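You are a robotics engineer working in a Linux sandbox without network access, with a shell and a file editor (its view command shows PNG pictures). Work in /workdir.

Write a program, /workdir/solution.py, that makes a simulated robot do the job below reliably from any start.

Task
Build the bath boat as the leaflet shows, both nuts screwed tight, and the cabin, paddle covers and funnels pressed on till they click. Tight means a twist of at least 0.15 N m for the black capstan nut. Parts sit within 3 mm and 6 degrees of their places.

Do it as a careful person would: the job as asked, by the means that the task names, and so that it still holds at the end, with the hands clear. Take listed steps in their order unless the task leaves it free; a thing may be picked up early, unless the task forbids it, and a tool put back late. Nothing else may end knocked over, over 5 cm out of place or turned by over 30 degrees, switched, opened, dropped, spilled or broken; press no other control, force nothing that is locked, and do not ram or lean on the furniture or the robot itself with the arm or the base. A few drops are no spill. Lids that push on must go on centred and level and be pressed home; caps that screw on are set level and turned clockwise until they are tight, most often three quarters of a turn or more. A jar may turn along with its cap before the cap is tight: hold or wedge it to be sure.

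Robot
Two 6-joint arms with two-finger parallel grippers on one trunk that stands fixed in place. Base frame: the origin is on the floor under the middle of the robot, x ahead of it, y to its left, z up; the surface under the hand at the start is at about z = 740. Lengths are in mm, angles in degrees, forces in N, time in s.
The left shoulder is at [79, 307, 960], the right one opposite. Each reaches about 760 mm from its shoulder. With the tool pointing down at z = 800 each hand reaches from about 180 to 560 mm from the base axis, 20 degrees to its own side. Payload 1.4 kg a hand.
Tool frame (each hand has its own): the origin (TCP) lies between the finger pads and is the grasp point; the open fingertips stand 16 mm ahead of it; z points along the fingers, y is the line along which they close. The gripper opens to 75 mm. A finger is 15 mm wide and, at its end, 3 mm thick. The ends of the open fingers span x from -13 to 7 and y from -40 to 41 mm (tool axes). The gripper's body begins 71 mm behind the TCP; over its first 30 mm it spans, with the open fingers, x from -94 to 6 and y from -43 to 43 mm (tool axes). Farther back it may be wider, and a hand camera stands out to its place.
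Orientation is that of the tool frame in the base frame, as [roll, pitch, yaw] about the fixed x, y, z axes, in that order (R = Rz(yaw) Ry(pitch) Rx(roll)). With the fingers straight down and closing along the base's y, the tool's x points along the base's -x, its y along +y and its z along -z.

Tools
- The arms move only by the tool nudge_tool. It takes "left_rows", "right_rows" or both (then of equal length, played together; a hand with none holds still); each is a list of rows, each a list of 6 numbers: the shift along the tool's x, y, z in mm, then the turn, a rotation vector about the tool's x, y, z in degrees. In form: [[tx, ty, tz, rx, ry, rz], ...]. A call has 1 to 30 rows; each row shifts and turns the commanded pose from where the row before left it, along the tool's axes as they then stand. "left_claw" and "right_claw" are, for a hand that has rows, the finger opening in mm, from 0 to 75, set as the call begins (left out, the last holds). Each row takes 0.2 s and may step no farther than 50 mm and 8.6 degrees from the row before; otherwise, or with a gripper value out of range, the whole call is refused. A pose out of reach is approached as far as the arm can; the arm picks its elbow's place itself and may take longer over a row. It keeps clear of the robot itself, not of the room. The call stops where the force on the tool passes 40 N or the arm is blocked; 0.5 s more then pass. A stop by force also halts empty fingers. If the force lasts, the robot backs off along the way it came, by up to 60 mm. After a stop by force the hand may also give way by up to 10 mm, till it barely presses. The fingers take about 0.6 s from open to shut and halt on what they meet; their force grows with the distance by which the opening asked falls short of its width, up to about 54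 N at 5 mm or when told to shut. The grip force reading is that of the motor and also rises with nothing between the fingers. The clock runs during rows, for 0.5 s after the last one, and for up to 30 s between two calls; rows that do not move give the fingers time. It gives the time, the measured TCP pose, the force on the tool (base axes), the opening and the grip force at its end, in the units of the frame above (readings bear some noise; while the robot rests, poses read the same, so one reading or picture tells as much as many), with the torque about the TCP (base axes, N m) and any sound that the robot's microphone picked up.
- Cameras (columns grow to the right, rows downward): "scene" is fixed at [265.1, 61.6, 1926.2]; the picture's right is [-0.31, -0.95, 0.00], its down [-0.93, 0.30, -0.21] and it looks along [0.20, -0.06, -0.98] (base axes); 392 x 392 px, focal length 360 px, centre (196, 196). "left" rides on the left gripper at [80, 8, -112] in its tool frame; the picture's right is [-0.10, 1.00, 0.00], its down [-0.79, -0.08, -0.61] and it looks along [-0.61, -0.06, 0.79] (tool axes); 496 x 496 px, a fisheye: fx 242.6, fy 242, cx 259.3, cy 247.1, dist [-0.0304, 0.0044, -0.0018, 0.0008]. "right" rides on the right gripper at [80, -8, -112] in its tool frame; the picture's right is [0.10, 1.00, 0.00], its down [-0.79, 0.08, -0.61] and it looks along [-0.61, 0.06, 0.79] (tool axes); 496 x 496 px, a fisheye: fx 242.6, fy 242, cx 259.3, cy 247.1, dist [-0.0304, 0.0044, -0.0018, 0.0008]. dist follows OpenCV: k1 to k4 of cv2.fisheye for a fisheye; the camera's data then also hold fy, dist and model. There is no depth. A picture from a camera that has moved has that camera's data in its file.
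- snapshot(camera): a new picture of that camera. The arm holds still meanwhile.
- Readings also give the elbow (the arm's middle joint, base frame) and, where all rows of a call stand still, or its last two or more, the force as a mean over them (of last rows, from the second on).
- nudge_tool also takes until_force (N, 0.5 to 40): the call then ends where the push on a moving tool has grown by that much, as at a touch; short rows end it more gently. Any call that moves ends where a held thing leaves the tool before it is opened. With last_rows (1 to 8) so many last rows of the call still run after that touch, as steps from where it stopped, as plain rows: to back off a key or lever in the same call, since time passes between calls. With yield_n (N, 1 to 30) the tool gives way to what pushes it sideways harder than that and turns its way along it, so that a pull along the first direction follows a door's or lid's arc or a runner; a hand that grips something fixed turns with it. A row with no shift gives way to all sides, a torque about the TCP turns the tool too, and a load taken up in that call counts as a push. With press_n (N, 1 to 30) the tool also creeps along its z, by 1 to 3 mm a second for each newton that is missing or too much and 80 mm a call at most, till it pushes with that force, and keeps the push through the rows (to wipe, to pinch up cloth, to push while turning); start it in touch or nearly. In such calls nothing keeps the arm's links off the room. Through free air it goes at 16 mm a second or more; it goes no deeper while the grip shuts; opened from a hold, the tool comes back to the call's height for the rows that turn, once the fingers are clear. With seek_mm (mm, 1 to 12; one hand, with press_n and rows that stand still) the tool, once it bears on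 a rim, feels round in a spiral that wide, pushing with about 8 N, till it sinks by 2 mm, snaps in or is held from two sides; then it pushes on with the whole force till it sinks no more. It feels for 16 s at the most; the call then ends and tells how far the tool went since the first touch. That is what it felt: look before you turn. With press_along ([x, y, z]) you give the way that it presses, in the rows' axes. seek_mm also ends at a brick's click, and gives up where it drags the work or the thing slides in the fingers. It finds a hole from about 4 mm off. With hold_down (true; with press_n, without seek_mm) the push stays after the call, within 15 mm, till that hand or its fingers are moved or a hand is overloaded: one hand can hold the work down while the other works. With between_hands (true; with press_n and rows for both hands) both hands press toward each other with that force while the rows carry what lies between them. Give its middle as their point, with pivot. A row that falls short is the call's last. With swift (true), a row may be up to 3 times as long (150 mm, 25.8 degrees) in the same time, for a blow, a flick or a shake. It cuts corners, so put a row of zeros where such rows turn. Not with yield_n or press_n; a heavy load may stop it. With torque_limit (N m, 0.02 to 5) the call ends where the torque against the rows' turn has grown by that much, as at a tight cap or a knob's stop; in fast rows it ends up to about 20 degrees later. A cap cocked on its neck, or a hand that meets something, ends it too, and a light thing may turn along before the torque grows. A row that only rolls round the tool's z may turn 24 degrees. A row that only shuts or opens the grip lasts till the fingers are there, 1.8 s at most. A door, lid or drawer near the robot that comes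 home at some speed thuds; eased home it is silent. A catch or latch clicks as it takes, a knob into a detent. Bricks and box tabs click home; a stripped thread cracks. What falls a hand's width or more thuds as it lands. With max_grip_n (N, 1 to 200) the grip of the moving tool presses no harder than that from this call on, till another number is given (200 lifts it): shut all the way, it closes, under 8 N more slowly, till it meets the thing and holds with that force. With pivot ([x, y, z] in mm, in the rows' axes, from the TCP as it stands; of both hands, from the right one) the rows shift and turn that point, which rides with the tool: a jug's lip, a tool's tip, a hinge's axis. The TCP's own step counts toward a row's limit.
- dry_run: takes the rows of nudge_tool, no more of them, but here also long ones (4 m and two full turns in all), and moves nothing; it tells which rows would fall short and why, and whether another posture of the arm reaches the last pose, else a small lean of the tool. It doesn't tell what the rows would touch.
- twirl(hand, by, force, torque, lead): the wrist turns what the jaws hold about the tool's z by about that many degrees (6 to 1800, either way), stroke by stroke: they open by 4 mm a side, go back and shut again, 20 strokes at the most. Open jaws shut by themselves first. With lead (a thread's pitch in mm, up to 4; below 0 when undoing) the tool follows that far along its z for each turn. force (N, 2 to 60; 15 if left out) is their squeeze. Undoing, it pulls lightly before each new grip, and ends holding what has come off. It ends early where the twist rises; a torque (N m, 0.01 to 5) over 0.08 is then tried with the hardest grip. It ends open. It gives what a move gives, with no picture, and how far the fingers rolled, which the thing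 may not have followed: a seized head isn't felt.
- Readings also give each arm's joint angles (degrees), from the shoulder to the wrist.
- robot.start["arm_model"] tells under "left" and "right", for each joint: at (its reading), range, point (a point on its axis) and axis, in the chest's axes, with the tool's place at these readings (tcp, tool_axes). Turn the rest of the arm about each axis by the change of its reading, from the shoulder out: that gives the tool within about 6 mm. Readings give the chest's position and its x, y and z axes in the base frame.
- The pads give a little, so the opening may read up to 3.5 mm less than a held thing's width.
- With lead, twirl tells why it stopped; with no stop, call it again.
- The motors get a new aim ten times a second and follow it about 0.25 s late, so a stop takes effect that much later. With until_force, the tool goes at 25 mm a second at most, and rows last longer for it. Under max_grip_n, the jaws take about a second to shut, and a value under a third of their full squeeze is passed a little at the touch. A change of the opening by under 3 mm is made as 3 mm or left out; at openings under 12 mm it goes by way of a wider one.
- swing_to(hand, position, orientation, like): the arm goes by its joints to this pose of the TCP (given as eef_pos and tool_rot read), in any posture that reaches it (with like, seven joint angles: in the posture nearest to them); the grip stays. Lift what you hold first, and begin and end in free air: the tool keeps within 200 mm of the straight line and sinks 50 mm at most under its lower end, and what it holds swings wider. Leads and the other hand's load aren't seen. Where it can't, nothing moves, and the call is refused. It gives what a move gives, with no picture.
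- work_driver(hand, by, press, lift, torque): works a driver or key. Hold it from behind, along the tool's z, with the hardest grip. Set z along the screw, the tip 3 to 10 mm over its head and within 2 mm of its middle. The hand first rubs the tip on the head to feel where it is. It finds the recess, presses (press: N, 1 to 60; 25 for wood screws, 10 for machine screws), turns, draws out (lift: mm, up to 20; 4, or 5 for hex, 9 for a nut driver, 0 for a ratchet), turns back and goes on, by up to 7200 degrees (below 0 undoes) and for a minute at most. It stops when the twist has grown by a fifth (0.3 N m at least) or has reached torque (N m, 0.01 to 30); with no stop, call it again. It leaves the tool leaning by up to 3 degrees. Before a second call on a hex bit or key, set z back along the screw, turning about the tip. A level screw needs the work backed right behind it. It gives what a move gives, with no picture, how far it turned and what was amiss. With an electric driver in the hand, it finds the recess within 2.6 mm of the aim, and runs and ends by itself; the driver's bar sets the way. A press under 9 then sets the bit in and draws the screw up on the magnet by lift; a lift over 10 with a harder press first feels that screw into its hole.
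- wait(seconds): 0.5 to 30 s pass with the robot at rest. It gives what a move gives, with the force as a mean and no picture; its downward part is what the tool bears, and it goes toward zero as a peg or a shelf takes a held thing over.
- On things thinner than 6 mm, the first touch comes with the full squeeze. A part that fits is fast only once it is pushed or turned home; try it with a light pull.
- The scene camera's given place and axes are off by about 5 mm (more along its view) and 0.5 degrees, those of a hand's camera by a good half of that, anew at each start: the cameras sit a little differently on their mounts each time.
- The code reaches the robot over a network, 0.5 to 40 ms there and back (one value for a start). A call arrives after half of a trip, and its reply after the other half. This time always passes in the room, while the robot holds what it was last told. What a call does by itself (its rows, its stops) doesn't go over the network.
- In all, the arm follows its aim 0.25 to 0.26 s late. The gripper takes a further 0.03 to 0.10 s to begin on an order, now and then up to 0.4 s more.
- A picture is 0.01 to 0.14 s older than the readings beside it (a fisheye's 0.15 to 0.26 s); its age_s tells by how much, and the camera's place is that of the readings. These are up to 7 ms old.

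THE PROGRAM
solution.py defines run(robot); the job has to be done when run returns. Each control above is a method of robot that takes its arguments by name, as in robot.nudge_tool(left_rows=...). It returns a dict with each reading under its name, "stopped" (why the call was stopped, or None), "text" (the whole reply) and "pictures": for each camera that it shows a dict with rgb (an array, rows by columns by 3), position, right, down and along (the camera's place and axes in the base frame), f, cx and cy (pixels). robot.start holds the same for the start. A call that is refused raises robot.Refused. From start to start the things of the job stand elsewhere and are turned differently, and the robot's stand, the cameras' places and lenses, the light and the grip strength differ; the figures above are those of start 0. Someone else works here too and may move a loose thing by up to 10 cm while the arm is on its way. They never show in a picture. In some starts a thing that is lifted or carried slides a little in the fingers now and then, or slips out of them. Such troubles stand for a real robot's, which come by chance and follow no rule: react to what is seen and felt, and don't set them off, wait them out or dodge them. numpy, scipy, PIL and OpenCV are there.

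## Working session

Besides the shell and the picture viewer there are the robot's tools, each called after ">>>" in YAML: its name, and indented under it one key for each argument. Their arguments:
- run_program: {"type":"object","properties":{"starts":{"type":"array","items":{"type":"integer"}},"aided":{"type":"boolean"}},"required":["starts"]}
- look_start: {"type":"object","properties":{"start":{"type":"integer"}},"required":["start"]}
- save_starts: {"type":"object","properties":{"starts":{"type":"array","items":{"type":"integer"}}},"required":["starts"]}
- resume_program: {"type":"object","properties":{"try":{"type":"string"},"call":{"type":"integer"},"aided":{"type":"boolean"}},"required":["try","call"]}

Start 0 reads:
t: 0.0
left_eef_pos: [300.8, 401.0, 963.0]
left_tool_rot: [179.8, -0.1, -179.7]
left_force: [0.5, 0.2, -0.2]
left_torque: [0.03, 0.03, -0.02]
left_grip_width: 74.9
left_grip_force: 0.1
left_joint angles: [-19.4, 6.7, 0.0, 101.3, 72.0, 90.3, -19.1]
left_elbow: [107.9, 317.0, 1222.0]
right_eef_pos: [356.8, -255.5, 965.5]
right_tool_rot: [-179.5, 0.8, -179.9]
right_force: [0.1, 0.3, 0.2]
right_torque: [0.03, 0.01, -0.02]
right_grip_width: 74.9
right_grip_force: 0.0
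right_joint angles: [7.7, 15.1, 0.0, 90.7, 73.5, 90.6, 7.6]
right_elbow: [147.9, -288.1, 1214.9]
chest position: [-0.2, 0.0, 960.0]
chest axes: [[1.0, 0.0, 0.0], [0.0, 1.0, 0.0], [0.0, 0.0, 1.0]]
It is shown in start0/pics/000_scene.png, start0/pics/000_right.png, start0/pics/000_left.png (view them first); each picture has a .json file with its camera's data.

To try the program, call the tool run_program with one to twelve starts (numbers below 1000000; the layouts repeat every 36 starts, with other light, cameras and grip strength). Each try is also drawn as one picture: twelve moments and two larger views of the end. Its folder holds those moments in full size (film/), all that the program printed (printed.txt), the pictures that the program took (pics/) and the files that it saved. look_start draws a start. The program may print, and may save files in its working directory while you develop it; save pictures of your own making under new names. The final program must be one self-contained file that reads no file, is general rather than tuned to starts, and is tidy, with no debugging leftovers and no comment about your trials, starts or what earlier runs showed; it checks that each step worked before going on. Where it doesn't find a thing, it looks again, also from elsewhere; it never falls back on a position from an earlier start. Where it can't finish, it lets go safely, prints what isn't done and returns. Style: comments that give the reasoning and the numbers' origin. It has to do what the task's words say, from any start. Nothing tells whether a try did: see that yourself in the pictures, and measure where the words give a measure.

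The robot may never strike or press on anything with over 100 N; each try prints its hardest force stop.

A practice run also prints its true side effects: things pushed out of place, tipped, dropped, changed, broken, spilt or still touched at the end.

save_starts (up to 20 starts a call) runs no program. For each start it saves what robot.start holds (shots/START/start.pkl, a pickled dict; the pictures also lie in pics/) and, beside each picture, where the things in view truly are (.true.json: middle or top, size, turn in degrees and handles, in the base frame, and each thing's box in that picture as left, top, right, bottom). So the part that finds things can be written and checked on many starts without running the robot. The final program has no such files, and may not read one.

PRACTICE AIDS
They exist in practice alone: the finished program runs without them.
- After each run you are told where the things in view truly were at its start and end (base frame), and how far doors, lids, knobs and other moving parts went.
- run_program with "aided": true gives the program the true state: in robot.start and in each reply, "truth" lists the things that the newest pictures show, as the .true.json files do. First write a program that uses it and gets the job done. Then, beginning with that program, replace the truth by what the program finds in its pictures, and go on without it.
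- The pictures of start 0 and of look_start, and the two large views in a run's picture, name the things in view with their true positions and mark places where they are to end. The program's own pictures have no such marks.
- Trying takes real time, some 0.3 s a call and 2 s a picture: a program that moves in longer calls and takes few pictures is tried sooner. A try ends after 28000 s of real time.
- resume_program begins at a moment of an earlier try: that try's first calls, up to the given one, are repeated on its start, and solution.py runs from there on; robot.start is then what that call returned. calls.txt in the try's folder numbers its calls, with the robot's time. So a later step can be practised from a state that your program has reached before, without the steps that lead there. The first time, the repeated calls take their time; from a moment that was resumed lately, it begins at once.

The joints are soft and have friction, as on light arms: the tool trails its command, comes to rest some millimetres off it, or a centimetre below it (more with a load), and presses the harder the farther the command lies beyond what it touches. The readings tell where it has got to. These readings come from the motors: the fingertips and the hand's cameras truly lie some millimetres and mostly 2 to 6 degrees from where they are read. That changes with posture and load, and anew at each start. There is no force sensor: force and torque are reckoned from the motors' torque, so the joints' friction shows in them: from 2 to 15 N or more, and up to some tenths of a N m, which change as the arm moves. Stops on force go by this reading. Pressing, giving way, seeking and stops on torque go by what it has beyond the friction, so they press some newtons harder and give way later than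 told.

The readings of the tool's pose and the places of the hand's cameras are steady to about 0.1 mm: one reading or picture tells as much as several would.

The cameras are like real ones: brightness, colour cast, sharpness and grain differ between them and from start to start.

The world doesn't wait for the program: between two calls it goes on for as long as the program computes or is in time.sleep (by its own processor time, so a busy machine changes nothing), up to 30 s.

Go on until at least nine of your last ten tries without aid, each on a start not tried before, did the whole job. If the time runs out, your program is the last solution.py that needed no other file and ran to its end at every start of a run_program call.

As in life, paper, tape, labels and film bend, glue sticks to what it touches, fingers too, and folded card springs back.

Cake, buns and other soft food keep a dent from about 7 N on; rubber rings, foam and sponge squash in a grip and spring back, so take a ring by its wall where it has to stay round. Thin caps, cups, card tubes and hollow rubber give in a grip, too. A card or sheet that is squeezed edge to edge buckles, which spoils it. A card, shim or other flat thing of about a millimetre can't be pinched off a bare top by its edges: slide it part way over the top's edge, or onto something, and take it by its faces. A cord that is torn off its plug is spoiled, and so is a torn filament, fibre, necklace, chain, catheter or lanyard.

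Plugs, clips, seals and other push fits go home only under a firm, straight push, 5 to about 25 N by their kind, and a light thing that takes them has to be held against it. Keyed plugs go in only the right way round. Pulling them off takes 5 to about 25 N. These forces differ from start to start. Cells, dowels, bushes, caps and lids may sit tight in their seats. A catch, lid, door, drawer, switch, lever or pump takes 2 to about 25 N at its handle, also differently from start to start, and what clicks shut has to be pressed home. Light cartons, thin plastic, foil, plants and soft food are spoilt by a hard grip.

```bash
cd /workdir; ls -laR . | head -50; cat start0/pics/*.json; nproc; free -g; python3 -c "import cv2, scipy, numpy; print(cv2.__version__, scipy.__version__, numpy.__version__)"; pip list 2>/dev/null
```

```text
.:
total 16
drwxr-xr-x  4 agent agent 4096 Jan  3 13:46 .
drwxr-xr-x 22 root  root  4096 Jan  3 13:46 ..
drwxr-xr-x  2 agent agent 4096 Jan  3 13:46 pics
drwxr-xr-x  3 agent agent 4096 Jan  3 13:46 start0

./pics:
total 8
drwxr-xr-x 2 agent agent 4096 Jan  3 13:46 .
drwxr-xr-x 4 agent agent 4096 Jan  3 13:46 ..

./start0:
total 12
drwxr-xr-x 3 agent agent 4096 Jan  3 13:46 .
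drwxr-xr-x 4 agent agent 4096 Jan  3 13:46 ..
drwxr-xr-x 2 agent agent 4096 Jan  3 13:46 pics

./start0/pics:
total 868
drwxr-xr-x 2 agent agent   4096 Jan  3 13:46 .
drwxr-xr-x 3 agent agent   4096 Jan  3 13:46 ..
-rw-r--r-- 1 agent agent    271 Jan  1  1970 000_left.json
-rw-r--r-- 1 agent agent 311177 Jan  1  1970 000_left.png
-rw-r--r-- 1 agent agent    273 Jan  1  1970 000_right.json
-rw-r--r-- 1 agent agent 299019 Jan  1  1970 000_right.png
-rw-r--r-- 1 agent agent    195 Jan  1  1970 000_scene.json
-rw-r--r-- 1 agent agent 251329 Jan  1  1970 000_scene.png
{"position": [220.3, 408.5, 1074.6], "right": [0.0925, 0.9957, 0.0049], "down": [0.7883, -0.0763, 0.6104], "along": [0.6082, -0.0526, -0.792], "f": 242.6, "cx": 259.3, "cy": 247.1, "fy": 242.0, "dist": [-0.0304, 0.0044, -0.0018, 0.0008], "model": "fisheye", "age_s": 0.2}{"position": [275.5, -262.4, 1076.0], "right": [-0.0991, 0.995, -0.0089], "down": [0.7774, 0.083, 0.6235], "along": [0.6212, 0.0548, -0.7818], "f": 242.6, "cx": 259.3, "cy": 247.1, "fy": 242.0, "dist": [-0.0304, 0.0044, -0.0018, 0.0008], "model": "fisheye", "age_s": 0.251}{"position": [265.1, 61.6, 1926.2], "right": [-0.3083, -0.9513, 0.0], "down": [-0.931, 0.3017, -0.2052], "along": [0.1952, -0.0633, -0.9787], "f": 360.5, "cx": 196.0, "cy": 196.0, "age_s": 0.033}2
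               total        used        free      shared  buff/cache   available
Mem:               3           0           3           0           0           3
Swap:              0           0           0
4.12.0 1.16.1 2.3.5
```

View /workdir/start0/pics/000_scene.png

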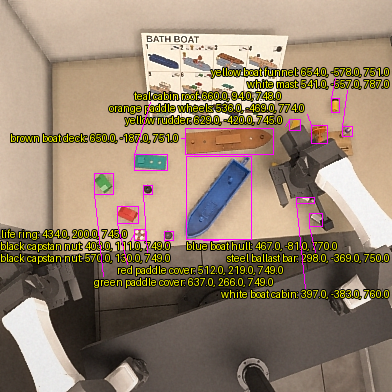

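View /workdir/start0/pics/000_right.png

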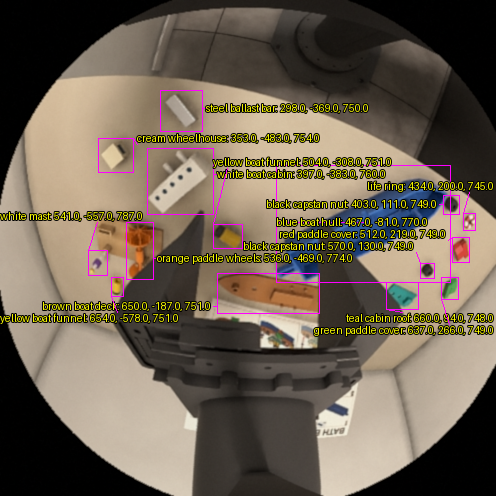

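View /workdir/start0/pics/000_left.png

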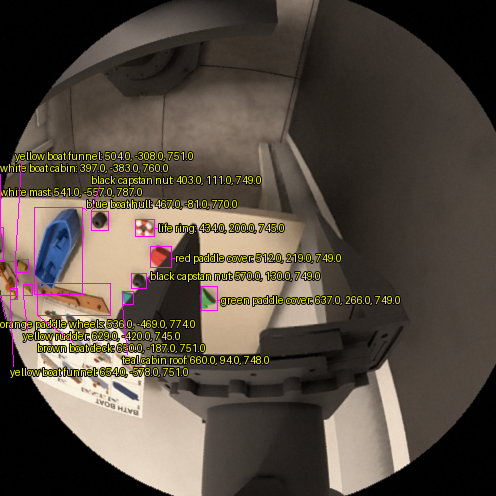

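>>> save_starts:
  starts: [0,1,2,3,4,5,6,7,8,9,10,11,12,13,14,15,16,17,18,19]

```text
shots/0: start.pkl, pics/000_scene.true.json, pics/000_right.true.json, pics/000_left.true.json
shots/1: start.pkl, pics/000_scene.true.json, pics/000_right.true.json, pics/000_left.true.json
shots/2: start.pkl, pics/000_scene.true.json, pics/000_right.true.json, pics/000_left.true.json
shots/3: start.pkl, pics/000_scene.true.json, pics/000_right.true.json, pics/000_left.true.json
shots/4: start.pkl, pics/000_scene.true.json, pics/000_right.true.json, pics/000_left.true.json
shots/5: start.pkl, pics/000_scene.true.json, pics/000_right.true.json, pics/000_left.true.json
shots/6: start.pkl, pics/000_scene.true.json, pics/000_right.true.json, pics/000_left.true.json
shots/7: start.pkl, pics/000_scene.true.json, pics/000_right.true.json, pics/000_left.true.json
shots/8: start.pkl, pics/000_scene.true.json, pics/000_right.true.json, pics/000_left.true.json
shots/9: start.pkl, pics/000_scene.true.json, pics/000_right.true.json, pics/000_left.true.json
shots/10: start.pkl, pics/000_scene.true.json, pics/000_right.true.json, pics/000_left.true.json
shots/11: start.pkl, pics/000_scene.true.json, pics/000_right.true.json, pics/000_left.true.json
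shots/12: start.pkl, pics/000_scene.true.json, pics/000_right.true.json, pics/000_left.true.json
shots/13: start.pkl, pics/000_scene.true.json, pics/000_right.true.json, pics/000_left.true.json
shots/14: start.pkl, pics/000_scene.true.json, pics/000_right.true.json, pics/000_left.true.json
shots/15: start.pkl, pics/000_scene.true.json, pics/000_right.true.json, pics/000_left.true.json
shots/16: start.pkl, pics/000_scene.true.json, pics/000_right.true.json, pics/000_left.true.json
shots/17: start.pkl, pics/000_scene.true.json, pics/000_right.true.json, pics/000_left.true.json
shots/18: start.pkl, pics/000_scene.true.json, pics/000_right.true.json, pics/000_left.true.json
shots/19: start.pkl, pics/000_scene.true.json, pics/000_right.true.json, pics/000_left.true.json
```

>>> look_start:
  start: 1

```text
t: 0.0
left_eef_pos: [284.7, 173.3, 1025.4]
left_tool_rot: [-179.3, 0.3, 179.9]
left_force: [-0.1, 0.6, 0.3]
left_torque: [0.0, 0.03, -0.01]
left_grip_width: 75.0
left_grip_force: 0.0
left_joint angles: [24.9, 5.7, 0.0, 88.3, 85.5, 89.5, 24.8]
left_elbow: [102.0, 280.9, 1222.9]
right_eef_pos: [267.5, -61.7, 964.4]
right_tool_rot: [-180.0, 0.8, -179.7]
right_force: [0.1, -0.4, -0.4]
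right_torque: [0.02, -0.02, 0.02]
right_grip_width: 75.0
right_grip_force: 0.1
right_joint angles: [43.7, 15.9, 0.0, 89.9, 73.7, 90.5, 43.4]
right_elbow: [127.1, -236.0, 1214.1]
chest position: [0.1, -0.2, 960.0]
chest axes: [[1.0, 0.0, 0.0], [0.0, 1.0, 0.0], [0.0, 0.0, 1.0]]
pictures: runs/002_start1/pics/000_scene.png, runs/002_start1/pics/000_right.png, runs/002_start1/pics/000_left.png
```

```bash
cd /workdir; ls shots/0 shots/0/pics runs/*; python3 -m json.tool shots/0/pics/000_scene.true.json | python3 -c "
import sys,json
d=json.load(sys.stdin)
print(type(d))
for t in (d if isinstance(d,list) else d.items()): print(t)
"; python3 -c "
import pickle
d=pickle.load(open('shots/0/start.pkl','rb'))
for k,v in d.items():
    if k=='pictures':
        for c,p in v.items(): print(c,{a:(b.shape if hasattr(b,'shape') else b) for a,b in p.items()})
    else: print(k,v)
"
```

```text
runs/002_start1:
pics

shots/0:
pics
start.pkl

shots/0/pics:
000_left.json
000_left.png
000_left.true.json
000_right.json
000_right.png
000_right.true.json
000_scene.json
000_scene.png
000_scene.true.json
<class 'dict'>
('time_s', 0.0)
('things', [{'name': 'blue boat hull', 'centre': [467.0, -81.0, 770.0], 'size': [334.0, 74.0, 60.0], 'yaw': 124.0, 'tilt': 0, 'foot_top_z': [740.0, 800.0], 'box': [186, 156, 251, 239]}, {'name': 'steel ballast bar', 'centre': [298.0, -369.0, 750.0], 'size': [50.0, 18.0, 20.0], 'yaw': 36.0, 'tilt': 0, 'foot_top_z': [740.0, 760.0], 'box': [309, 213, 322, 226]}, {'name': 'orange paddle wheels', 'centre': [536.0, -469.0, 774.0], 'size': [48.0, 108.0, 48.0], 'yaw': -103.0, 'tilt': 15, 'foot_top_z': [745.0, 803.0], 'box': [311, 125, 327, 143]}, {'name': 'yellow rudder', 'centre': [629.0, -420.0, 745.0], 'size': [28.0, 14.0, 47.0], 'yaw': -129.0, 'tilt': 82, 'foot_top_z':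 [735.0, 756.0], 'box': [289, 119, 300, 130]}, {'name': 'brown boat deck', 'centre': [650.0, -187.0, 751.0], 'size': [300.0, 74.0, 22.0], 'yaw': -103.0, 'tilt': 0, 'foot_top_z': [740.0, 762.0], 'box': [185, 128, 273, 154]}, {'name': 'teal cabin roof', 'centre': [660.0, 94.0, 748.0], 'size': [106.0, 48.0, 16.0], 'yaw': 66.0, 'tilt': 0, 'foot_top_z': [740.0, 756.0], 'box': [134, 154, 167, 170]}, {'name': 'cream wheelhouse', 'centre': [353.0, -483.0, 754.0], 'size': [31.0, 31.0, 28.0], 'yaw': -149.0, 'tilt': 0, 'foot_top_z': [740.0, 768.0]}, {'name': 'white mast', 'centre': [541.0, -557.0, 787.0], 'size': [16.0, 16.0, 79.0], 'yaw': -103.0, 'tilt': 0, 'foot_top_z': [748.0, 827.0], 'box': [342, 126, 352, 136]}, {'name': 'life ring', 'centre': [434.0, 200.0, 745.0], 'size': [35.0, 35.0, 10.0], 'yaw': -47.0, 'tilt': 0, 'foot_top_z': [740.0, 750.0], 'box': [134, 229, 145, 240]}, {'name': 'black capstan nut', 'centre': [403.0, 111.0, 749.0], 'size': [26.0, 26.0, 19.0], 'yaw': 9.0, 'tilt': 0, 'foot_top_z': [740.0, 759.0], 'box': [164, 231, 173, 240]}, {'name': 'black capstan nut', 'centre': [570.0, 130.0, 749.0], 'size': [26.0, 26.0, 19.0], 'yaw': 51.0, 'tilt': 0, 'foot_top_z': [740.0, 759.0], 'box': [143, 185, 152, 194]}, {'name': 'red paddle cover', 'centre': [512.0, 219.0, 749.0], 'size': [62.0, 37.0, 18.0], 'yaw': -133.0, 'tilt': 0, 'foot_top_z': [740.0, 758.0], 'box': [117, 206, 138, 223]}, {'name': 'green paddle cover', 'centre': [637.0, 266.0, 749.0], 'size': [62.0, 36.0, 18.0], 'yaw': -160.0, 'tilt': 0, 'foot_top_z': [740.0, 758.0], 'box': [94, 173, 113, 194]}, {'name': 'white boat cabin', 'centre': [397.0, -383.0, 760.0], 'size': [94.0, 39.0, 53.0], 'yaw': -51.0, 'tilt': 90, 'foot_top_z': [740.0, 779.0], 'box': [296, 197, 314, 203]}, {'name': 'yellow boat funnel', 'centre':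 [654.0, -578.0, 751.0], 'size': [21.0, 21.0, 42.0], 'yaw': -171.0, 'tilt': 90, 'foot_top_z': [740.0, 761.0], 'box': [331, 98, 339, 112]}, {'name': 'yellow boat funnel', 'centre': [504.0, -308.0, 751.0], 'size': [21.0, 21.0, 42.0], 'yaw': 155.0, 'tilt': 90, 'foot_top_z': [740.0, 761.0]}])
stopped None
text t: 0.0
left_eef_pos: [300.8, 401.0, 963.0]
left_tool_rot: [179.8, -0.1, -179.7]
left_force: [0.5, 0.2, -0.2]
left_torque: [0.03, 0.03, -0.02]
left_grip_width: 74.9
left_grip_force: 0.1
left_joint angles: [-19.4, 6.7, 0.0, 101.3, 72.0, 90.3, -19.1]
left_elbow: [107.9, 317.0, 1222.0]
right_eef_pos: [356.8, -255.5, 965.5]
right_tool_rot: [-179.5, 0.8, -179.9]
right_force: [0.1, 0.3, 0.2]
right_torque: [0.03, 0.01, -0.02]
right_grip_width: 74.9
right_grip_force: 0.0
right_joint angles: [7.7, 15.1, 0.0, 90.7, 73.5, 90.6, 7.6]
right_elbow: [147.9, -288.1, 1214.9]
chest position: [-0.2, 0.0, 960.0]
chest axes: [[1.0, 0.0, 0.0], [0.0, 1.0, 0.0], [0.0, 0.0, 1.0]]
t 0.0
left_eef_pos [300.8, 401.0, 963.0]
left_tool_rot [179.8, -0.1, -179.7]
left_force [0.5, 0.2, -0.2]
left_torque [0.03, 0.03, -0.02]
left_grip_width 74.9
left_grip_force 0.1
left_joint angles [-19.4, 6.7, 0.0, 101.3, 72.0, 90.3, -19.1]
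left_elbow [107.9, 317.0, 1222.0]
right_eef_pos [356.8, -255.5, 965.5]
right_tool_rot [-179.5, 0.8, -179.9]
right_force [0.1, 0.3, 0.2]
right_torque [0.03, 0.01, -0.02]
right_grip_width 74.9
right_grip_force 0.0
right_joint angles [7.7, 15.1, 0.0, 90.7, 73.5, 90.6, 7.6]
right_elbow [147.9, -288.1, 1214.9]
chest position [-0.2, 0.0, 960.0]
chest axes [[1.0, 0.0, 0.0], [0.0, 1.0, 0.0], [0.0, 0.0, 1.0]]
scene {'position': (3,), 'right': (3,), 'down': (3,), 'along': (3,), 'f': 360.5, 'cx': 196.0, 'cy': 196.0, 'age_s': 0.033, 'rgb': (392, 392, 3)}
right {'position': (3,), 'right': (3,), 'down': (3,), 'along': (3,), 'f': 242.6, 'cx': 259.3, 'cy': 247.1, 'fy': 242.0, 'dist': (4,), 'model': 'fisheye', 'age_s': 0.251, 'rgb': (496, 496, 3)}
left {'position': (3,), 'right': (3,), 'down': (3,), 'along': (3,), 'f': 242.6, 'cx': 259.3, 'cy': 247.1, 'fy': 242.0, 'dist': (4,), 'model': 'fisheye', 'age_s': 0.2, 'rgb': (496, 496, 3)}
arm_model {'left': {'at': [-19.43, 6.73, 0.0, 101.32, 72.01, 90.25, -19.15], 'range': [[-148.0, 173.0], [-88.0, 118.0], [0.0, 0.0], [2.0, 175.0], [-88.0, 88.0], [2.0, 178.0], [-118.0, 118.0]], 'point': [[60.0, 300.0, -40.9], [78.9, 306.6, 0.0], [78.9, 306.6, 0.0], [108.0, 316.9, 262.2], [345.2, 400.6, 243.3], [382.4, 413.7, 169.3], [345.1, 400.7, 134.0]], 'axis': [[0.0, 0.0, -1.0], [-0.3326, 0.9431, 0.0], [0.0, 0.0, 0.0], [-0.3326, 0.9431, 0.0], [-0.3326, 0.9431, 0.0], [0.9431, 0.3326, -0.0009], [0.0024, -0.0039, 1.0]], 'slides': [False, False, False, False, False, False, False], 'tcp': [300.8, 401.0, 3.1], 'tool_axes': [[-1.0, -0.0049, 0.0024], [-0.0049, 1.0, 0.0039], [-0.0024, 0.0039, -1.0]]}, 'right': {'at': [7.73, 15.05, 0.0, 90.7, 73.49, 90.61, 7.63], 'range': [[-148.0, 173.0], [-88.0, 118.0], [0.0, 0.0], [2.0, 175.0], [-88.0, 88.0], [2.0, 178.0], [-118.0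, 118.0]], 'point': [[60.0, -300.0, -40.9], [79.8, -297.3, 0.0], [79.8, -297.3, 0.0], [147.8, -288.1, 254.9], [397.6, -254.1, 246.1], [437.7, -248.7, 172.7], [399.0, -254.3, 136.9]], 'axis': [[0.0, 0.0, 1.0], [-0.1346, 0.9909, 0.0], [0.0, 0.0, 0.0], [-0.1346, 0.9909, 0.0], [-0.1346, 0.9909, 0.0], [-0.9908, -0.1346, -0.0131], [0.0145, -0.0088, -0.9999]], 'slides': [False, False, False, False, False, False, False], 'tcp': [356.9, -255.6, 5.2], 'tool_axes': [[-0.9999, -0.0018, -0.0144], [-0.0017, 1.0, -0.0089], [0.0145, -0.0088, -0.9999]]}}
```

View /workdir/runs/002_start1/pics/000_scene.png

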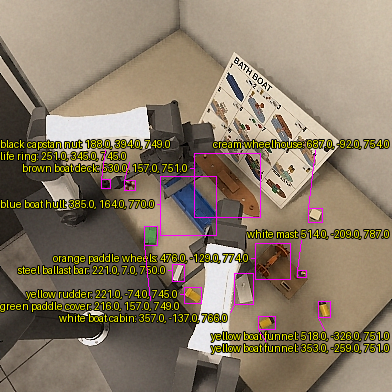

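```bash
cd /workdir; mkdir -p tmp; cat > tmp/mont.py <<'E'
import pickle,cv2,numpy as np,sys
ims=[]
for s in range(12):
    d=pickle.load(open(f'shots/{s}/start.pkl','rb'))
    im=d['pictures']['scene']['rgb'][:,:,::-1].copy()
    cv2.putText(im,str(s),(5,20),0,0.7,(0,255,255),2)
    ims.append(im)
cv2.imwrite('tmp/m.png',np.vstack([np.hstack(ims[i*4:i*4+4]) for i in range(3)]))
E
python3 tmp/mont.py
python3 - <<'E'
import json,pickle
for s in range(20):
    d=pickle.load(open(f'/workdir/shots/{s}/start.pkl','rb'))
    print('---',s,d['pictures']['scene']['position'],d['left_eef_pos'],d['right_eef_pos'])
    th={}
    for c in ['scene','left','right']:
        for t in json.load(open(f'/workdir/shots/{s}/pics/000_{c}.true.json'))['things']:
            th[(t['name'],tuple(t['centre']))]=t
    if s<8:
      for k in sorted(th):
        t=th[k];print(t['name'],t['centre'],t['size'],t['yaw'],t['tilt'],t['foot_top_z'],{a:b for a,b in t.items() if a not in('name','centre','size','yaw','tilt','foot_top_z','box')})
E
```

```text
--- 0 [ 265.1   61.6 1926.2] [300.8, 401.0, 963.0] [356.8, -255.5, 965.5]
black capstan nut [403.0, 111.0, 749.0] [26.0, 26.0, 19.0] 9.0 0 [740.0, 759.0] {}
black capstan nut [570.0, 130.0, 749.0] [26.0, 26.0, 19.0] 51.0 0 [740.0, 759.0] {}
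blue boat hull [467.0, -81.0, 770.0] [334.0, 74.0, 60.0] 124.0 0 [740.0, 800.0] {}
brown boat deck [650.0, -187.0, 751.0] [300.0, 74.0, 22.0] -103.0 0 [740.0, 762.0] {}
cream wheelhouse [353.0, -483.0, 754.0] [31.0, 31.0, 28.0] -149.0 0 [740.0, 768.0] {}
green paddle cover [637.0, 266.0, 749.0] [62.0, 36.0, 18.0] -160.0 0 [740.0, 758.0] {}
life ring [434.0, 200.0, 745.0] [35.0, 35.0, 10.0] -47.0 0 [740.0, 750.0] {}
orange paddle wheels [536.0, -469.0, 774.0] [48.0, 108.0, 48.0] -103.0 15 [745.0, 803.0] {}
red paddle cover [512.0, 219.0, 749.0] [62.0, 37.0, 18.0] -133.0 0 [740.0, 758.0] {}
steel ballast bar [298.0, -369.0, 750.0] [50.0, 18.0, 20.0] 36.0 0 [740.0, 760.0] {}
teal cabin roof [660.0, 94.0, 748.0] [106.0, 48.0, 16.0] 66.0 0 [740.0, 756.0] {}
white boat cabin [397.0, -383.0, 760.0] [94.0, 39.0, 53.0] -51.0 90 [740.0, 779.0] {}
white mast [541.0, -557.0, 787.0] [16.0, 16.0, 79.0] -103.0 0 [748.0, 827.0] {}
yellow boat funnel [504.0, -308.0, 751.0] [21.0, 21.0, 42.0] 155.0 90 [740.0, 761.0] {}
yellow boat funnel [654.0, -578.0, 751.0] [21.0, 21.0, 42.0] -171.0 90 [740.0, 761.0] {}
yellow rudder [629.0, -420.0, 745.0] [28.0, 14.0, 47.0] -129.0 82 [735.0, 756.0] {}
--- 1 [ 157.9 -171.8 1861.1] [284.7, 173.3, 1025.4] [267.5, -61.7, 964.4]
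black capstan nut [188.0, 394.0, 749.0] [26.0, 26.0, 19.0] 22.0 0 [740.0, 759.0] {}
black capstan nut [554.0, 525.0, 749.0] [26.0, 26.0, 19.0] -124.0 0 [740.0, 759.0] {}
blue boat hull [385.0, 164.0, 770.0] [334.0, 74.0, 60.0] -86.0 0 [740.0, 800.0] {}
brown boat deck [530.0, 157.0, 751.0] [300.0, 74.0, 22.0] -86.0 0 [740.0, 762.0] {}
cream wheelhouse [687.0, -92.0, 754.0] [31.0, 31.0, 28.0] 116.0 0 [740.0, 768.0] {}
green paddle cover [216.0, 157.0, 749.0] [62.0, 36.0, 18.0] 54.0 0 [740.0, 758.0] {}
life ring [251.0, 345.0, 745.0] [35.0, 35.0, 10.0] -79.0 0 [740.0, 750.0] {}
orange paddle wheels [476.0, -129.0, 774.0] [48.0, 108.0, 48.0] -81.0 15 [745.0, 803.0] {}
red paddle cover [361.0, 496.0, 749.0] [62.0, 37.0, 18.0] 116.0 0 [740.0, 758.0] {}
steel ballast bar [221.0, 7.0, 750.0] [50.0, 18.0, 20.0] -146.0 0 [740.0, 760.0] {}
teal cabin roof [467.0, 406.0, 748.0] [106.0, 48.0, 16.0] 114.0 0 [740.0, 756.0] {}
white boat cabin [357.0, -137.0, 766.0] [94.0, 39.0, 53.0] -115.0 0 [740.0, 793.0] {}
white mast [514.0, -209.0, 787.0] [16.0, 16.0, 79.0] -81.0 0 [748.0, 827.0] {}
yellow boat funnel [353.0, -259.0, 751.0] [21.0, 21.0, 42.0] 41.0 90 [740.0, 761.0] {}
yellow boat funnel [518.0, -326.0, 751.0] [21.0, 21.0, 42.0] 51.0 90 [740.0, 761.0] {}
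yellow rudder [221.0, -74.0, 745.0] [28.0, 14.0, 47.0] -158.0 82 [735.0, 756.0] {}
--- 2 [ 1.8400e+01 -4.0000e-01  1.4827e+03] [319.5, 92.3, 966.0] [310.0, -120.6, 965.3]
black capstan nut [207.0, 375.0, 749.0] [26.0, 26.0, 19.0] 167.0 0 [740.0, 759.0] {}
black capstan nut [410.0, 78.0, 749.0] [26.0, 26.0, 19.0] -145.0 0 [740.0, 759.0] {}
blue boat hull [298.0, 32.0, 770.0] [334.0, 74.0, 60.0] 83.0 0 [740.0, 800.0] {}
brown boat deck [502.0, 30.0, 751.0] [300.0, 74.0, 22.0] 85.0 0 [740.0, 762.0] {}
cream wheelhouse [646.0, -349.0, 754.0] [31.0, 31.0, 28.0] -90.0 0 [740.0, 768.0] {}
green paddle cover [400.0, 362.0, 749.0] [62.0, 36.0, 18.0] 101.0 0 [740.0, 758.0] {}
life ring [233.0, 451.0, 745.0] [35.0, 35.0, 10.0] 153.0 0 [740.0, 750.0] {}
orange paddle wheels [403.0, -301.0, 774.0] [48.0, 108.0, 48.0] -93.0 15 [745.0, 803.0] {}
red paddle cover [509.0, 277.0, 749.0] [62.0, 37.0, 18.0] 116.0 0 [740.0, 758.0] {}
steel ballast bar [295.0, -239.0, 750.0] [50.0, 18.0, 20.0] 156.0 0 [740.0, 760.0] {}
teal cabin roof [226.0, 281.0, 748.0] [106.0, 48.0, 16.0] -69.0 0 [740.0, 756.0] {}
white boat cabin [262.0, -391.0, 760.0] [94.0, 39.0, 53.0] 108.0 90 [740.0, 779.0] {}
white mast [424.0, -386.0, 787.0] [16.0, 16.0, 79.0] -93.0 0 [748.0, 827.0] {}
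yellow boat funnel [335.0, -496.0, 751.0] [21.0, 21.0, 42.0] 49.0 90 [740.0, 761.0] {}
yellow boat funnel [399.0, -131.0, 751.0] [21.0, 21.0, 42.0] -143.0 90 [740.0, 761.0] {}
yellow rudder [465.0, -172.0, 745.0] [28.0, 14.0, 47.0] -102.0 82 [735.0, 756.0] {}
--- 3 [ 169.8   67.1 1910.4] [305.3, 134.3, 965.8] [277.8, -440.3, 1016.0]
black capstan nut [261.0, 359.0, 749.0] [26.0, 26.0, 19.0] -20.0 0 [740.0, 759.0] {}
black capstan nut [339.0, 363.0, 749.0] [26.0, 26.0, 19.0] 19.0 0 [740.0, 759.0] {}
blue boat hull [354.0, 108.0, 770.0] [334.0, 74.0, 60.0] 70.0 0 [740.0, 800.0] {}
brown boat deck [537.0, 83.0, 751.0] [300.0, 74.0, 22.0] 97.0 0 [740.0, 762.0] {}
cream wheelhouse [625.0, -173.0, 754.0] [31.0, 31.0, 28.0] 136.0 0 [740.0, 768.0] {}
green paddle cover [511.0, 311.0, 749.0] [62.0, 36.0, 18.0] 161.0 0 [740.0, 758.0] {}
life ring [404.0, 390.0, 745.0] [35.0, 35.0, 10.0] -100.0 0 [740.0, 750.0] {}
orange paddle wheels [465.0, -198.0, 774.0] [48.0, 108.0, 48.0] -93.0 15 [745.0, 803.0] {}
red paddle cover [273.0, 559.0, 749.0] [62.0, 37.0, 18.0] -87.0 0 [740.0, 758.0] {}
steel ballast bar [230.0, 187.0, 750.0] [50.0, 18.0, 20.0] 8.0 0 [740.0, 760.0] {}
teal cabin roof [433.0, 497.0, 748.0] [106.0, 48.0, 16.0] 68.0 0 [740.0, 756.0] {}
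white boat cabin [308.0, -134.0, 760.0] [94.0, 39.0, 53.0] 158.0 90 [740.0, 779.0] {}
white mast [486.0, -283.0, 787.0] [16.0, 16.0, 79.0] -93.0 0 [748.0, 827.0] {}
yellow boat funnel [539.0, -368.0, 751.0] [21.0, 21.0, 42.0] -164.0 90 [740.0, 761.0] {}
yellow boat funnel [573.0, -276.0, 751.0] [21.0, 21.0, 42.0] 64.0 90 [740.0, 761.0] {}
yellow rudder [427.0, -119.0, 745.0] [28.0, 14.0, 47.0] 162.0 82 [735.0, 756.0] {}
--- 4 [ 113.    39.7 1841.1] [339.1, 204.7, 964.8] [282.4, -430.2, 963.1]
black capstan nut [303.0, 127.0, 749.0] [26.0, 26.0, 19.0] 58.0 0 [740.0, 759.0] {}
black capstan nut [431.0, 463.0, 749.0] [26.0, 26.0, 19.0] -170.0 0 [740.0, 759.0] {}
blue boat hull [471.0, 118.0, 770.0] [334.0, 74.0, 60.0] 97.0 0 [740.0, 800.0] {}
brown boat deck [629.0, 153.0, 751.0] [300.0, 74.0, 22.0] -94.0 0 [740.0, 762.0] {}
cream wheelhouse [367.0, -22.0, 754.0] [31.0, 31.0, 28.0] 105.0 0 [740.0, 768.0] {}
green paddle cover [352.0, 320.0, 749.0] [62.0, 36.0, 18.0] -173.0 0 [740.0, 758.0] {}
life ring [374.0, 243.0, 745.0] [35.0, 35.0, 10.0] 80.0 0 [740.0, 750.0] {}
orange paddle wheels [536.0, -211.0, 774.0] [48.0, 108.0, 48.0] -103.0 15 [745.0, 803.0] {}
red paddle cover [544.0, 466.0, 749.0] [62.0, 37.0, 18.0] 6.0 0 [740.0, 758.0] {}
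steel ballast bar [284.0, -331.0, 750.0] [50.0, 18.0, 20.0] -108.0 0 [740.0, 760.0] {}
teal cabin roof [606.0, 397.0, 748.0] [106.0, 48.0, 16.0] -175.0 0 [740.0, 756.0] {}
white boat cabin [406.0, -303.0, 760.0] [94.0, 39.0, 53.0] 98.0 90 [740.0, 779.0] {}
white mast [541.0, -299.0, 787.0] [16.0, 16.0, 79.0] -103.0 0 [748.0, 827.0] {}
yellow boat funnel [280.0, -136.0, 751.0] [21.0, 21.0, 42.0] 10.0 90 [740.0, 761.0] {}
yellow boat funnel [641.0, -185.0, 751.0] [21.0, 21.0, 42.0] 84.0 90 [740.0, 761.0] {}
yellow rudder [303.0, -51.0, 745.0] [28.0, 14.0, 47.0] -109.0 82 [735.0, 756.0] {}
--- 5 [  85.3  -94.  1815.9] [326.9, 221.6, 963.5] [268.5, -56.8, 1009.2]
black capstan nut [280.0, 154.0, 749.0] [26.0, 26.0, 19.0] -19.0 0 [740.0, 759.0] {}
black capstan nut [335.0, 151.0, 749.0] [26.0, 26.0, 19.0] 56.0 0 [740.0, 759.0] {}
blue boat hull [437.0, 81.0, 770.0] [334.0, 74.0, 60.0] -100.0 0 [740.0, 800.0] {}
brown boat deck [538.0, 36.0, 751.0] [300.0, 74.0, 22.0] -95.0 0 [740.0, 762.0] {}
cream wheelhouse [320.0, 84.0, 754.0] [31.0, 31.0, 28.0] 76.0 0 [740.0, 768.0] {}
green paddle cover [356.0, 452.0, 749.0] [62.0, 36.0, 18.0] 144.0 0 [740.0, 758.0] {}
life ring [327.0, 290.0, 745.0] [35.0, 35.0, 10.0] 42.0 0 [740.0, 750.0] {}
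orange paddle wheels [436.0, -252.0, 774.0] [48.0, 108.0, 48.0] -107.0 15 [745.0, 803.0] {}
red paddle cover [528.0, 288.0, 749.0] [62.0, 37.0, 18.0] 87.0 0 [740.0, 758.0] {}
steel ballast bar [260.0, -332.0, 750.0] [50.0, 18.0, 20.0] 66.0 0 [740.0, 760.0] {}
teal cabin roof [563.0, 473.0, 748.0] [106.0, 48.0, 16.0] 124.0 0 [740.0, 756.0] {}
white boat cabin [408.0, -153.0, 760.0] [94.0, 39.0, 53.0] 157.0 90 [740.0, 779.0] {}
white mast [436.0, -340.0, 787.0] [16.0, 16.0, 79.0] -107.0 0 [748.0, 827.0] {}
yellow boat funnel [327.0, -297.0, 751.0] [21.0, 21.0, 42.0] 85.0 90 [740.0, 761.0] {}
yellow boat funnel [564.0, -199.0, 751.0] [21.0, 21.0, 42.0] 105.0 90 [740.0, 761.0] {}
yellow rudder [302.0, -10.0, 745.0] [28.0, 14.0, 47.0] 86.0 82 [735.0, 756.0] {}
--- 6 [  80.5 -391.  1668.9] [306.6, 128.1, 990.9] [320.3, -97.3, 964.5]
black capstan nut [386.0, 350.0, 749.0] [26.0, 26.0, 19.0] 173.0 0 [740.0, 759.0] {}
black capstan nut [546.0, 286.0, 749.0] [26.0, 26.0, 19.0] -14.0 0 [740.0, 759.0] {}
blue boat hull [487.0, 49.0, 770.0] [334.0, 74.0, 60.0] -93.0 0 [740.0, 800.0] {}
brown boat deck [582.0, 38.0, 751.0] [300.0, 74.0, 22.0] -92.0 0 [740.0, 762.0] {}
cream wheelhouse [442.0, -151.0, 754.0] [31.0, 31.0, 28.0] -95.0 0 [740.0, 768.0] {}
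green paddle cover [361.0, 156.0, 749.0] [62.0, 36.0, 18.0] -50.0 0 [740.0, 758.0] {}
life ring [344.0, 515.0, 745.0] [35.0, 35.0, 10.0] -20.0 0 [740.0, 750.0] {}
orange paddle wheels [524.0, -250.0, 774.0] [48.0, 108.0, 48.0] -93.0 15 [745.0, 803.0] {}
red paddle cover [314.0, 439.0, 749.0] [62.0, 37.0, 18.0] 64.0 0 [740.0, 758.0] {}
steel ballast bar [674.0, -222.0, 750.0] [50.0, 18.0, 20.0] -14.0 0 [740.0, 760.0] {}
teal cabin roof [469.0, 496.0, 748.0] [106.0, 48.0, 16.0] 76.0 0 [740.0, 756.0] {}
white boat cabin [409.0, -333.0, 760.0] [94.0, 39.0, 53.0] 94.0 90 [740.0, 779.0] {}
white mast [545.0, -336.0, 787.0] [16.0, 16.0, 79.0] -93.0 0 [748.0, 827.0] {}
yellow boat funnel [363.0, -243.0, 751.0] [21.0, 21.0, 42.0] 158.0 90 [740.0, 761.0] {}
yellow boat funnel [368.0, -165.0, 751.0] [21.0, 21.0, 42.0] -91.0 90 [740.0, 761.0] {}
yellow rudder [658.0, -90.0, 745.0] [28.0, 14.0, 47.0] 107.0 82 [735.0, 756.0] {}
--- 7 [ 122.   -64.3 1841.8] [290.4, 164.1, 1000.1] [309.0, -123.5, 964.8]
black capstan nut [330.0, 167.0, 749.0] [26.0, 26.0, 19.0] 136.0 0 [740.0, 759.0] {}
black capstan nut [397.0, 193.0, 749.0] [26.0, 26.0, 19.0] 40.0 0 [740.0, 759.0] {}
blue boat hull [478.0, 74.0, 770.0] [334.0, 74.0, 60.0] -94.0 0 [740.0, 800.0] {}
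brown boat deck [599.0, 1.0, 751.0] [300.0, 74.0, 22.0] 101.0 0 [740.0, 762.0] {}
cream wheelhouse [719.0, -247.0, 754.0] [31.0, 31.0, 28.0] -95.0 0 [740.0, 768.0] {}
green paddle cover [314.0, 246.0, 749.0] [62.0, 36.0, 18.0] 78.0 0 [740.0, 758.0] {}
life ring [418.0, 585.0, 745.0] [35.0, 35.0, 10.0] 66.0 0 [740.0, 750.0] {}
orange paddle wheels [531.0, -217.0, 774.0] [48.0, 108.0, 48.0] -89.0 15 [745.0, 803.0] {}
red paddle cover [399.0, 468.0, 749.0] [62.0, 37.0, 18.0] 136.0 0 [740.0, 758.0] {}
steel ballast bar [371.0, 19.0, 750.0] [50.0, 18.0, 20.0] -149.0 0 [740.0, 760.0] {}
teal cabin roof [611.0, 332.0, 748.0] [106.0, 48.0, 16.0] -176.0 0 [740.0, 756.0] {}
white boat cabin [349.0, -190.0, 760.0] [94.0, 39.0, 53.0] 154.0 90 [740.0, 779.0] {}
white mast [558.0, -300.0, 787.0] [16.0, 16.0, 79.0] -89.0 0 [748.0, 827.0] {}
yellow boat funnel [394.0, -336.0, 751.0] [21.0, 21.0, 42.0] -146.0 90 [740.0, 761.0] {}
yellow boat funnel [401.0, -46.0, 751.0] [21.0, 21.0, 42.0] -100.0 90 [740.0, 761.0] {}
yellow rudder [308.0, 51.0, 745.0] [28.0, 14.0, 47.0] -160.0 82 [735.0, 756.0] {}
--- 8 [ 182.3  501.5 1646.6] [287.2, 426.7, 963.6] [348.5, -184.5, 964.3]
--- 9 [ 228.2  295.7 1824. ] [264.4, 66.0, 1012.7] [332.8, -212.5, 964.6]
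--- 10 [  69.7  207.3 1809.6] [272.7, 40.4, 964.6] [336.7, -298.9, 964.0]
--- 11 [ 234.6  232.9 1842.3] [298.4, 398.5, 963.3] [353.7, -297.2, 965.1]
--- 12 [  14.7   21.8 1482.8] [328.4, 283.3, 963.6] [270.1, -54.7, 996.8]
--- 13 [ 148.   175.1 1822.4] [330.4, 220.7, 964.2] [287.6, -416.6, 988.6]
--- 14 [ 190.1 -122.7 1868. ] [273.6, 33.2, 965.3] [305.8, -249.1, 963.6]
--- 15 [  83.1  266.7 1824.7] [287.1, 426.3, 961.6] [326.1, -221.4, 964.0]
--- 16 [  41.7 -283.3 2148.2] [305.1, 141.6, 965.3] [276.8, -439.5, 989.4]
--- 17 [ 194.4  169.8 1851.4] [283.8, 428.1, 985.4] [310.4, -241.9, 964.6]
--- 18 [ 111.1 -383.4 1863.2] [275.1, 13.8, 966.4] [281.2, -276.6, 964.4]
--- 19 [ 340.1  189.3 1835.5] [295.6, 406.9, 963.0] [317.0, -234.6, 1015.1]
```

View /workdir/tmp/m.png

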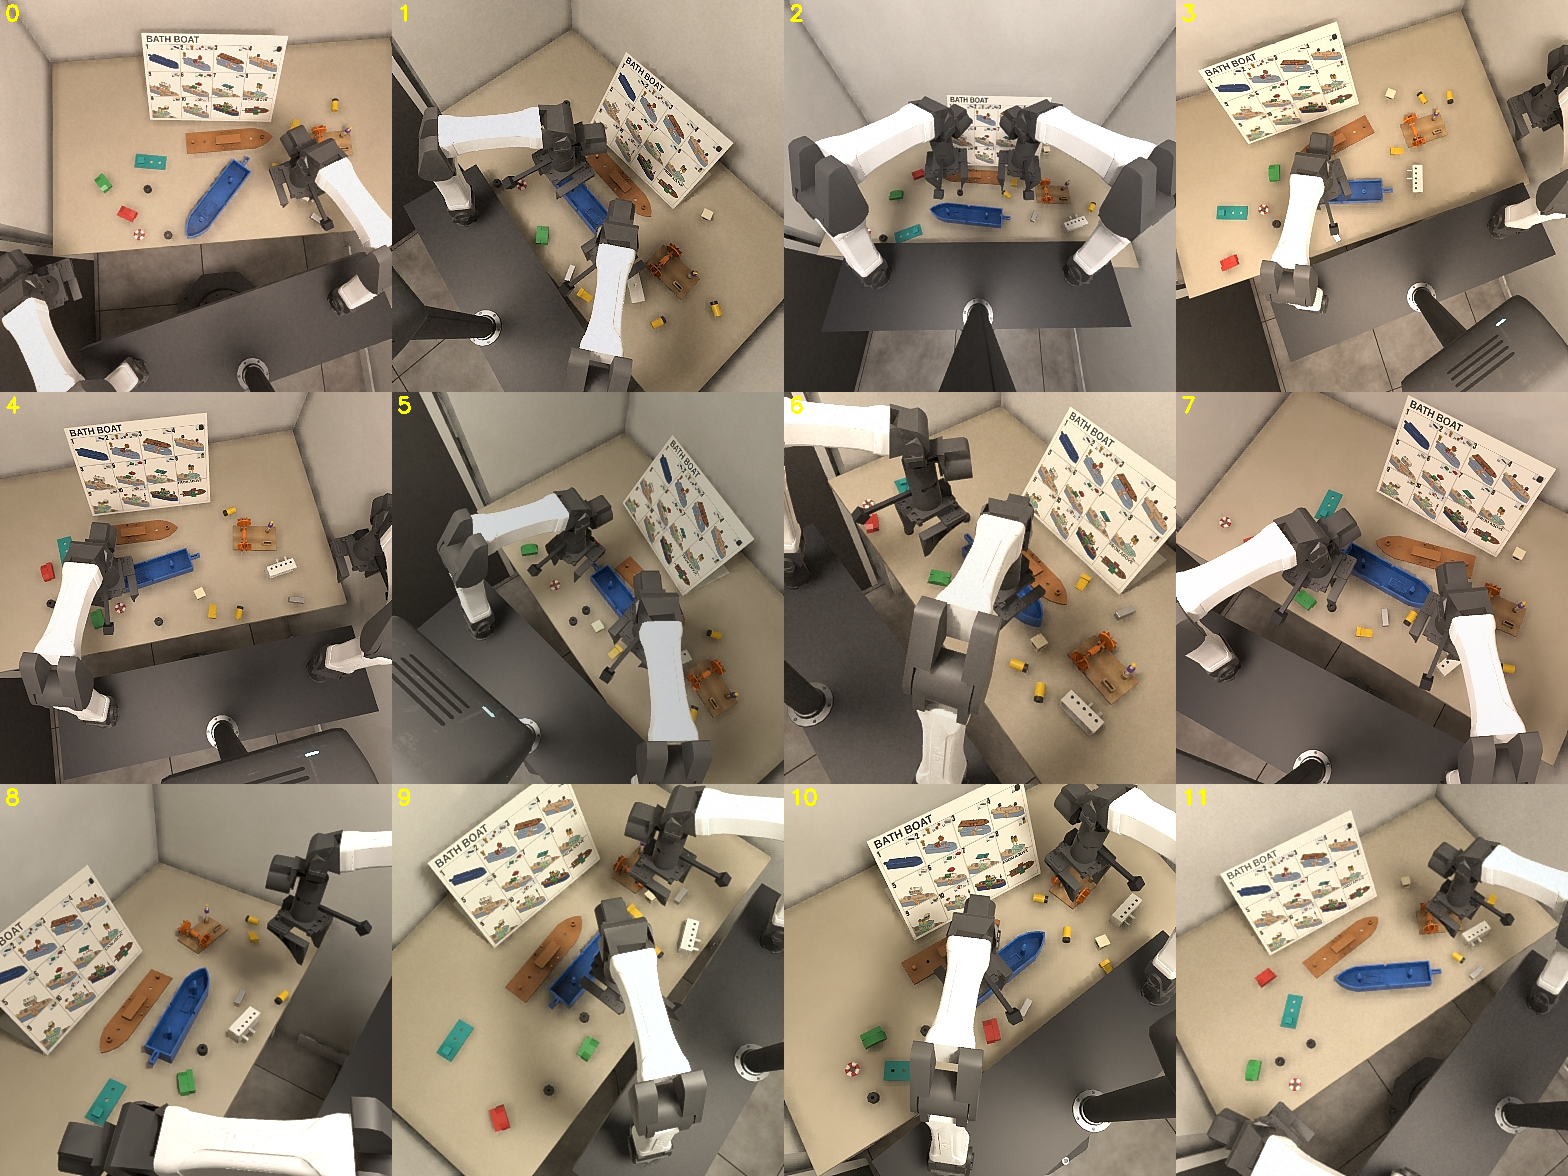

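```bash
cd /workdir; cat > solution.py <<'E'
import os, sys, time
import numpy as np
from scipy.spatial.transform import Rotation as Rot

def pose(r, h):
    T=np.eye(4); T[:3,:3]=Rot.from_euler('xyz', r[h+'_tool_rot'], degrees=True).as_matrix(); T[:3,3]=r[h+'_eef_pos']; return T

def run(robot):
    print(os.getcwd(), os.cpu_count(), sys.version, os.listdir('.'))
    print(os.path.exists('/workdir/tmp/mont.py'))
    print([a for a in dir(robot) if not a.startswith('_')])
    t=time.time()
    r=robot.nudge_tool(right_rows=[[0,0,10,0,0,0]]*5)
    print(time.time()-t, r.keys(), list(r['pictures'].keys())); print(r['text'])
    for i in range(3):
        t=time.time()
        r=robot.nudge_tool(right_rows=[[0,0,0,0,0,0]])
        print(time.time()-t, r['t'], r['right_eef_pos'], r['right_tool_rot'], r['right_force'])
    for i in range(8):
        t=time.time()
        r=robot.nudge_tool(right_rows=[[1,0,0,0,0,0]])
        print(time.time()-t, r['t'], r['right_eef_pos'], r['right_tool_rot'], r['right_force'])
    for i in range(8):
        t=time.time()
        r=robot.nudge_tool(right_rows=[[-1,0,0,0,0,0]])
        print(time.time()-t, r['t'], r['right_eef_pos'], r['right_tool_rot'], r['right_force'])
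    t=time.time()
    r=robot.snapshot(camera='right'); print(time.time()-t, r.keys(), r['text'])
    r=robot.dry_run(right_rows=[[-500,0,0,0,0,0]]); print(r)
    r=robot.wait(seconds=1); print(r['text'])
E
```

```text
(no output)
```

>>> run_program:
  starts: [0]

```text
start 0: the program ran to its end; ended at 17 s after 23 calls; force stops 0; side effects: none; picture: runs/003_start0/film.png
truly, at the start (base frame, mm): blue boat hull middle [467.0, -81.0, 770.0], turned 124.0 degrees; steel ballast bar middle [298.0, -369.0, 750.0], turned 36.0 degrees; orange paddle wheels middle [536.0, -469.0, 774.0], turned -103.0 degrees; yellow rudder middle [629.0, -420.0, 745.0], turned -129.0 degrees; brown boat deck middle [650.0, -187.0, 751.0], turned -103.0 degrees; teal cabin roof middle [660.0, 94.0, 748.0], turned 66.0 degrees; cream wheelhouse middle [353.0, -483.0, 754.0], turned -149.0 degrees; white mast middle [541.0, -557.0, 787.0], turned -103.0 degrees; life ring middle [434.0, 200.0, 745.0], turned -47.0 degrees; black capstan nut middle [403.0, 111.0, 749.0], turned 9.0 degrees; black capstan nut middle [570.0, 130.0, 749.0], turned 51.0 degrees; red paddle cover middle [512.0, 219.0, 749.0], turned -133.0 degrees; green paddle cover middle [637.0, 266.0, 749.0], turned -160.0 degrees; white boat cabin middle [397.0, -383.0, 760.0], turned -51.0 degrees; yellow boat funnel middle [654.0, -578.0, 751.0], turned -171.0 degrees; yellow boat funnel middle [504.0, -308.0, 751.0], turned 155.0 degrees
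truly, at the end (base frame, mm): blue boat hull middle [467.0, -81.0, 770.0], turned 124.0 degrees; steel ballast bar middle [298.0, -369.0, 750.0], turned 36.0 degrees; orange paddle wheels middle [536.0, -469.0, 774.0], turned -103.0 degrees; yellow rudder middle [629.0, -420.0, 745.0], turned -129.0 degrees; brown boat deck middle [650.0, -187.0, 751.0], turned -103.0 degrees; teal cabin roof middle [660.0, 94.0, 748.0], turned 66.0 degrees; cream wheelhouse middle [353.0, -483.0, 754.0], turned -149.0 degrees; white mast middle [541.0, -557.0, 787.0], turned -103.0 degrees; life ring middle [434.0, 200.0, 745.0], turned -47.0 degrees; black capstan nut middle [403.0, 111.0, 749.0], turned 9.0 degrees; black capstan nut middle [570.0, 130.0, 749.0], turned 51.0 degrees; red paddle cover middle [512.0, 219.0, 749.0], turned -133.0 degrees; green paddle cover middle [637.0, 266.0, 749.0], turned -160.0 degrees; white boat cabin middle [397.0, -383.0, 760.0], turned -51.0 degrees; yellow boat funnel middle [654.0, -578.0, 751.0], turned -171.0 degrees; yellow boat funnel middle [504.0, -308.0, 751.0], turned 155.0 degrees
986640930176 5.2 [355.7, -255.8, 919.3] [-179.5, 0.9, -179.9] [1.1, 1.0, 0.1]
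0.4320383071899414 6.0 [354.6, -255.8, 918.4] [-179.5, 0.7, -179.9] [1.5, 0.5, 0.4]
0.3185904026031494 6.7 [353.3, -255.5, 917.4] [-179.4, 0.4, -179.9] [0.6, 0.0, 1.2]
0.32228732109069824 7.4 [351.6, -256.1, 915.3] [-179.4, 0.2, -179.9] [2.0, 0.8, 0.2]
0.33576345443725586 8.2 [350.9, -256.1, 915.0] [-179.4, 0.1, -179.9] [1.4, 0.0, -0.3]
0.34186244010925293 8.9 [350.7, -256.0, 913.7] [-179.4, 0.1, -179.9] [2.6, 0.4, 1.1]
0.3430931568145752 9.6 [349.5, -256.2, 912.5] [-179.4, -0.1, -179.9] [2.8, 0.6, 0.5]
0.33397459983825684 10.4 [349.3, -256.1, 912.4] [-179.3, -0.2, -179.9] [1.2, -0.1, 0.0]
0.4217090606689453 11.1 [349.3, -256.2, 912.3] [-179.3, -0.2, -179.9] [0.2, -0.4, 0.0]
0.3272414207458496 11.8 [349.1, -256.0, 912.3] [-179.3, -0.2, -179.8] [-0.4, 0.0, -0.8]
0.32826781272888184 12.6 [349.2, -256.4, 912.3] [-179.3, -0.2, -179.9] [-0.6, 0.4, -1.1]
0.32892441749572754 13.3 [349.8, -257.0, 912.7] [-179.3, -0.1, -179.9] [-2.1, -0.2, -0.6]
0.3329329490661621 14.0 [352.4, -256.5, 913.9] [-179.4, 0.4, -179.9] [-1.0, -0.6, -0.1]
0.337597131729126 14.7 [353.2, -256.6, 914.9] [-179.4, 0.5, 180.0] [-2.1, 0.0, -0.4]
0.3382844924926758 15.5 [354.6, -256.6, 915.1] [-179.5, 0.7, -180.0] [-1.9, 0.0, 0.0]
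0.6593625545501709 dict_keys(['stopped', 'text', 'taken', 'pictures']) taken
{'stopped': None, 'text': 'right hand would fall short: row 1 (row 1: joint 4 at its end (1 is at the shoulder); short by 352.0 mm and 0.0 degrees; no clear posture reaches the last pose from here)', 'right hand would fall short': 'row 1 (row 1: joint 4 at its end (1 is at the shoulder); short by 352.0 mm and 0.0 degrees; no clear posture reaches the last pose from here)', 'pictures': {}}
t: 17.1
left_eef_pos: [300.8, 401.0, 963.1]
left_tool_rot: [179.8, -0.1, -179.7]
left_force: [-0.2, -0.3, 0.3]
left_mean force: [-0.22, 0.21, -0.12]
left_torque: [-0.02, -0.01, 0.03]
left_grip_width: 74.9
left_grip_force: 0.1
left_joint angles: [-19.4, 6.7, 0.0, 101.3, 72.0, 90.3, -19.1]
left_elbow: [107.9, 317.0, 1222.0]
right_eef_pos: [355.1, -256.2, 915.5]
right_tool_rot: [-179.5, 0.8, 180.0]
right_force: [-1.4, -1.0, 0.2]
right_mean force: [-1.7, -0.27, -0.49]
right_torque: [0.02, 0.0, 0.02]
right_grip_width: 74.9
right_grip_force: 0.0
right_joint angles: [7.7, 16.1, 0.0, 100.8, 62.4, 90.6, 7.6]
right_elbow: [152.0, -288.0, 1214.1]
chest position: [-0.2, 0.0, 960.0]
chest axes: [[1.0, 0.0, 0.0], [0.0, 1.0, 0.0], [0.0, 0.0, 1.0]]
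```

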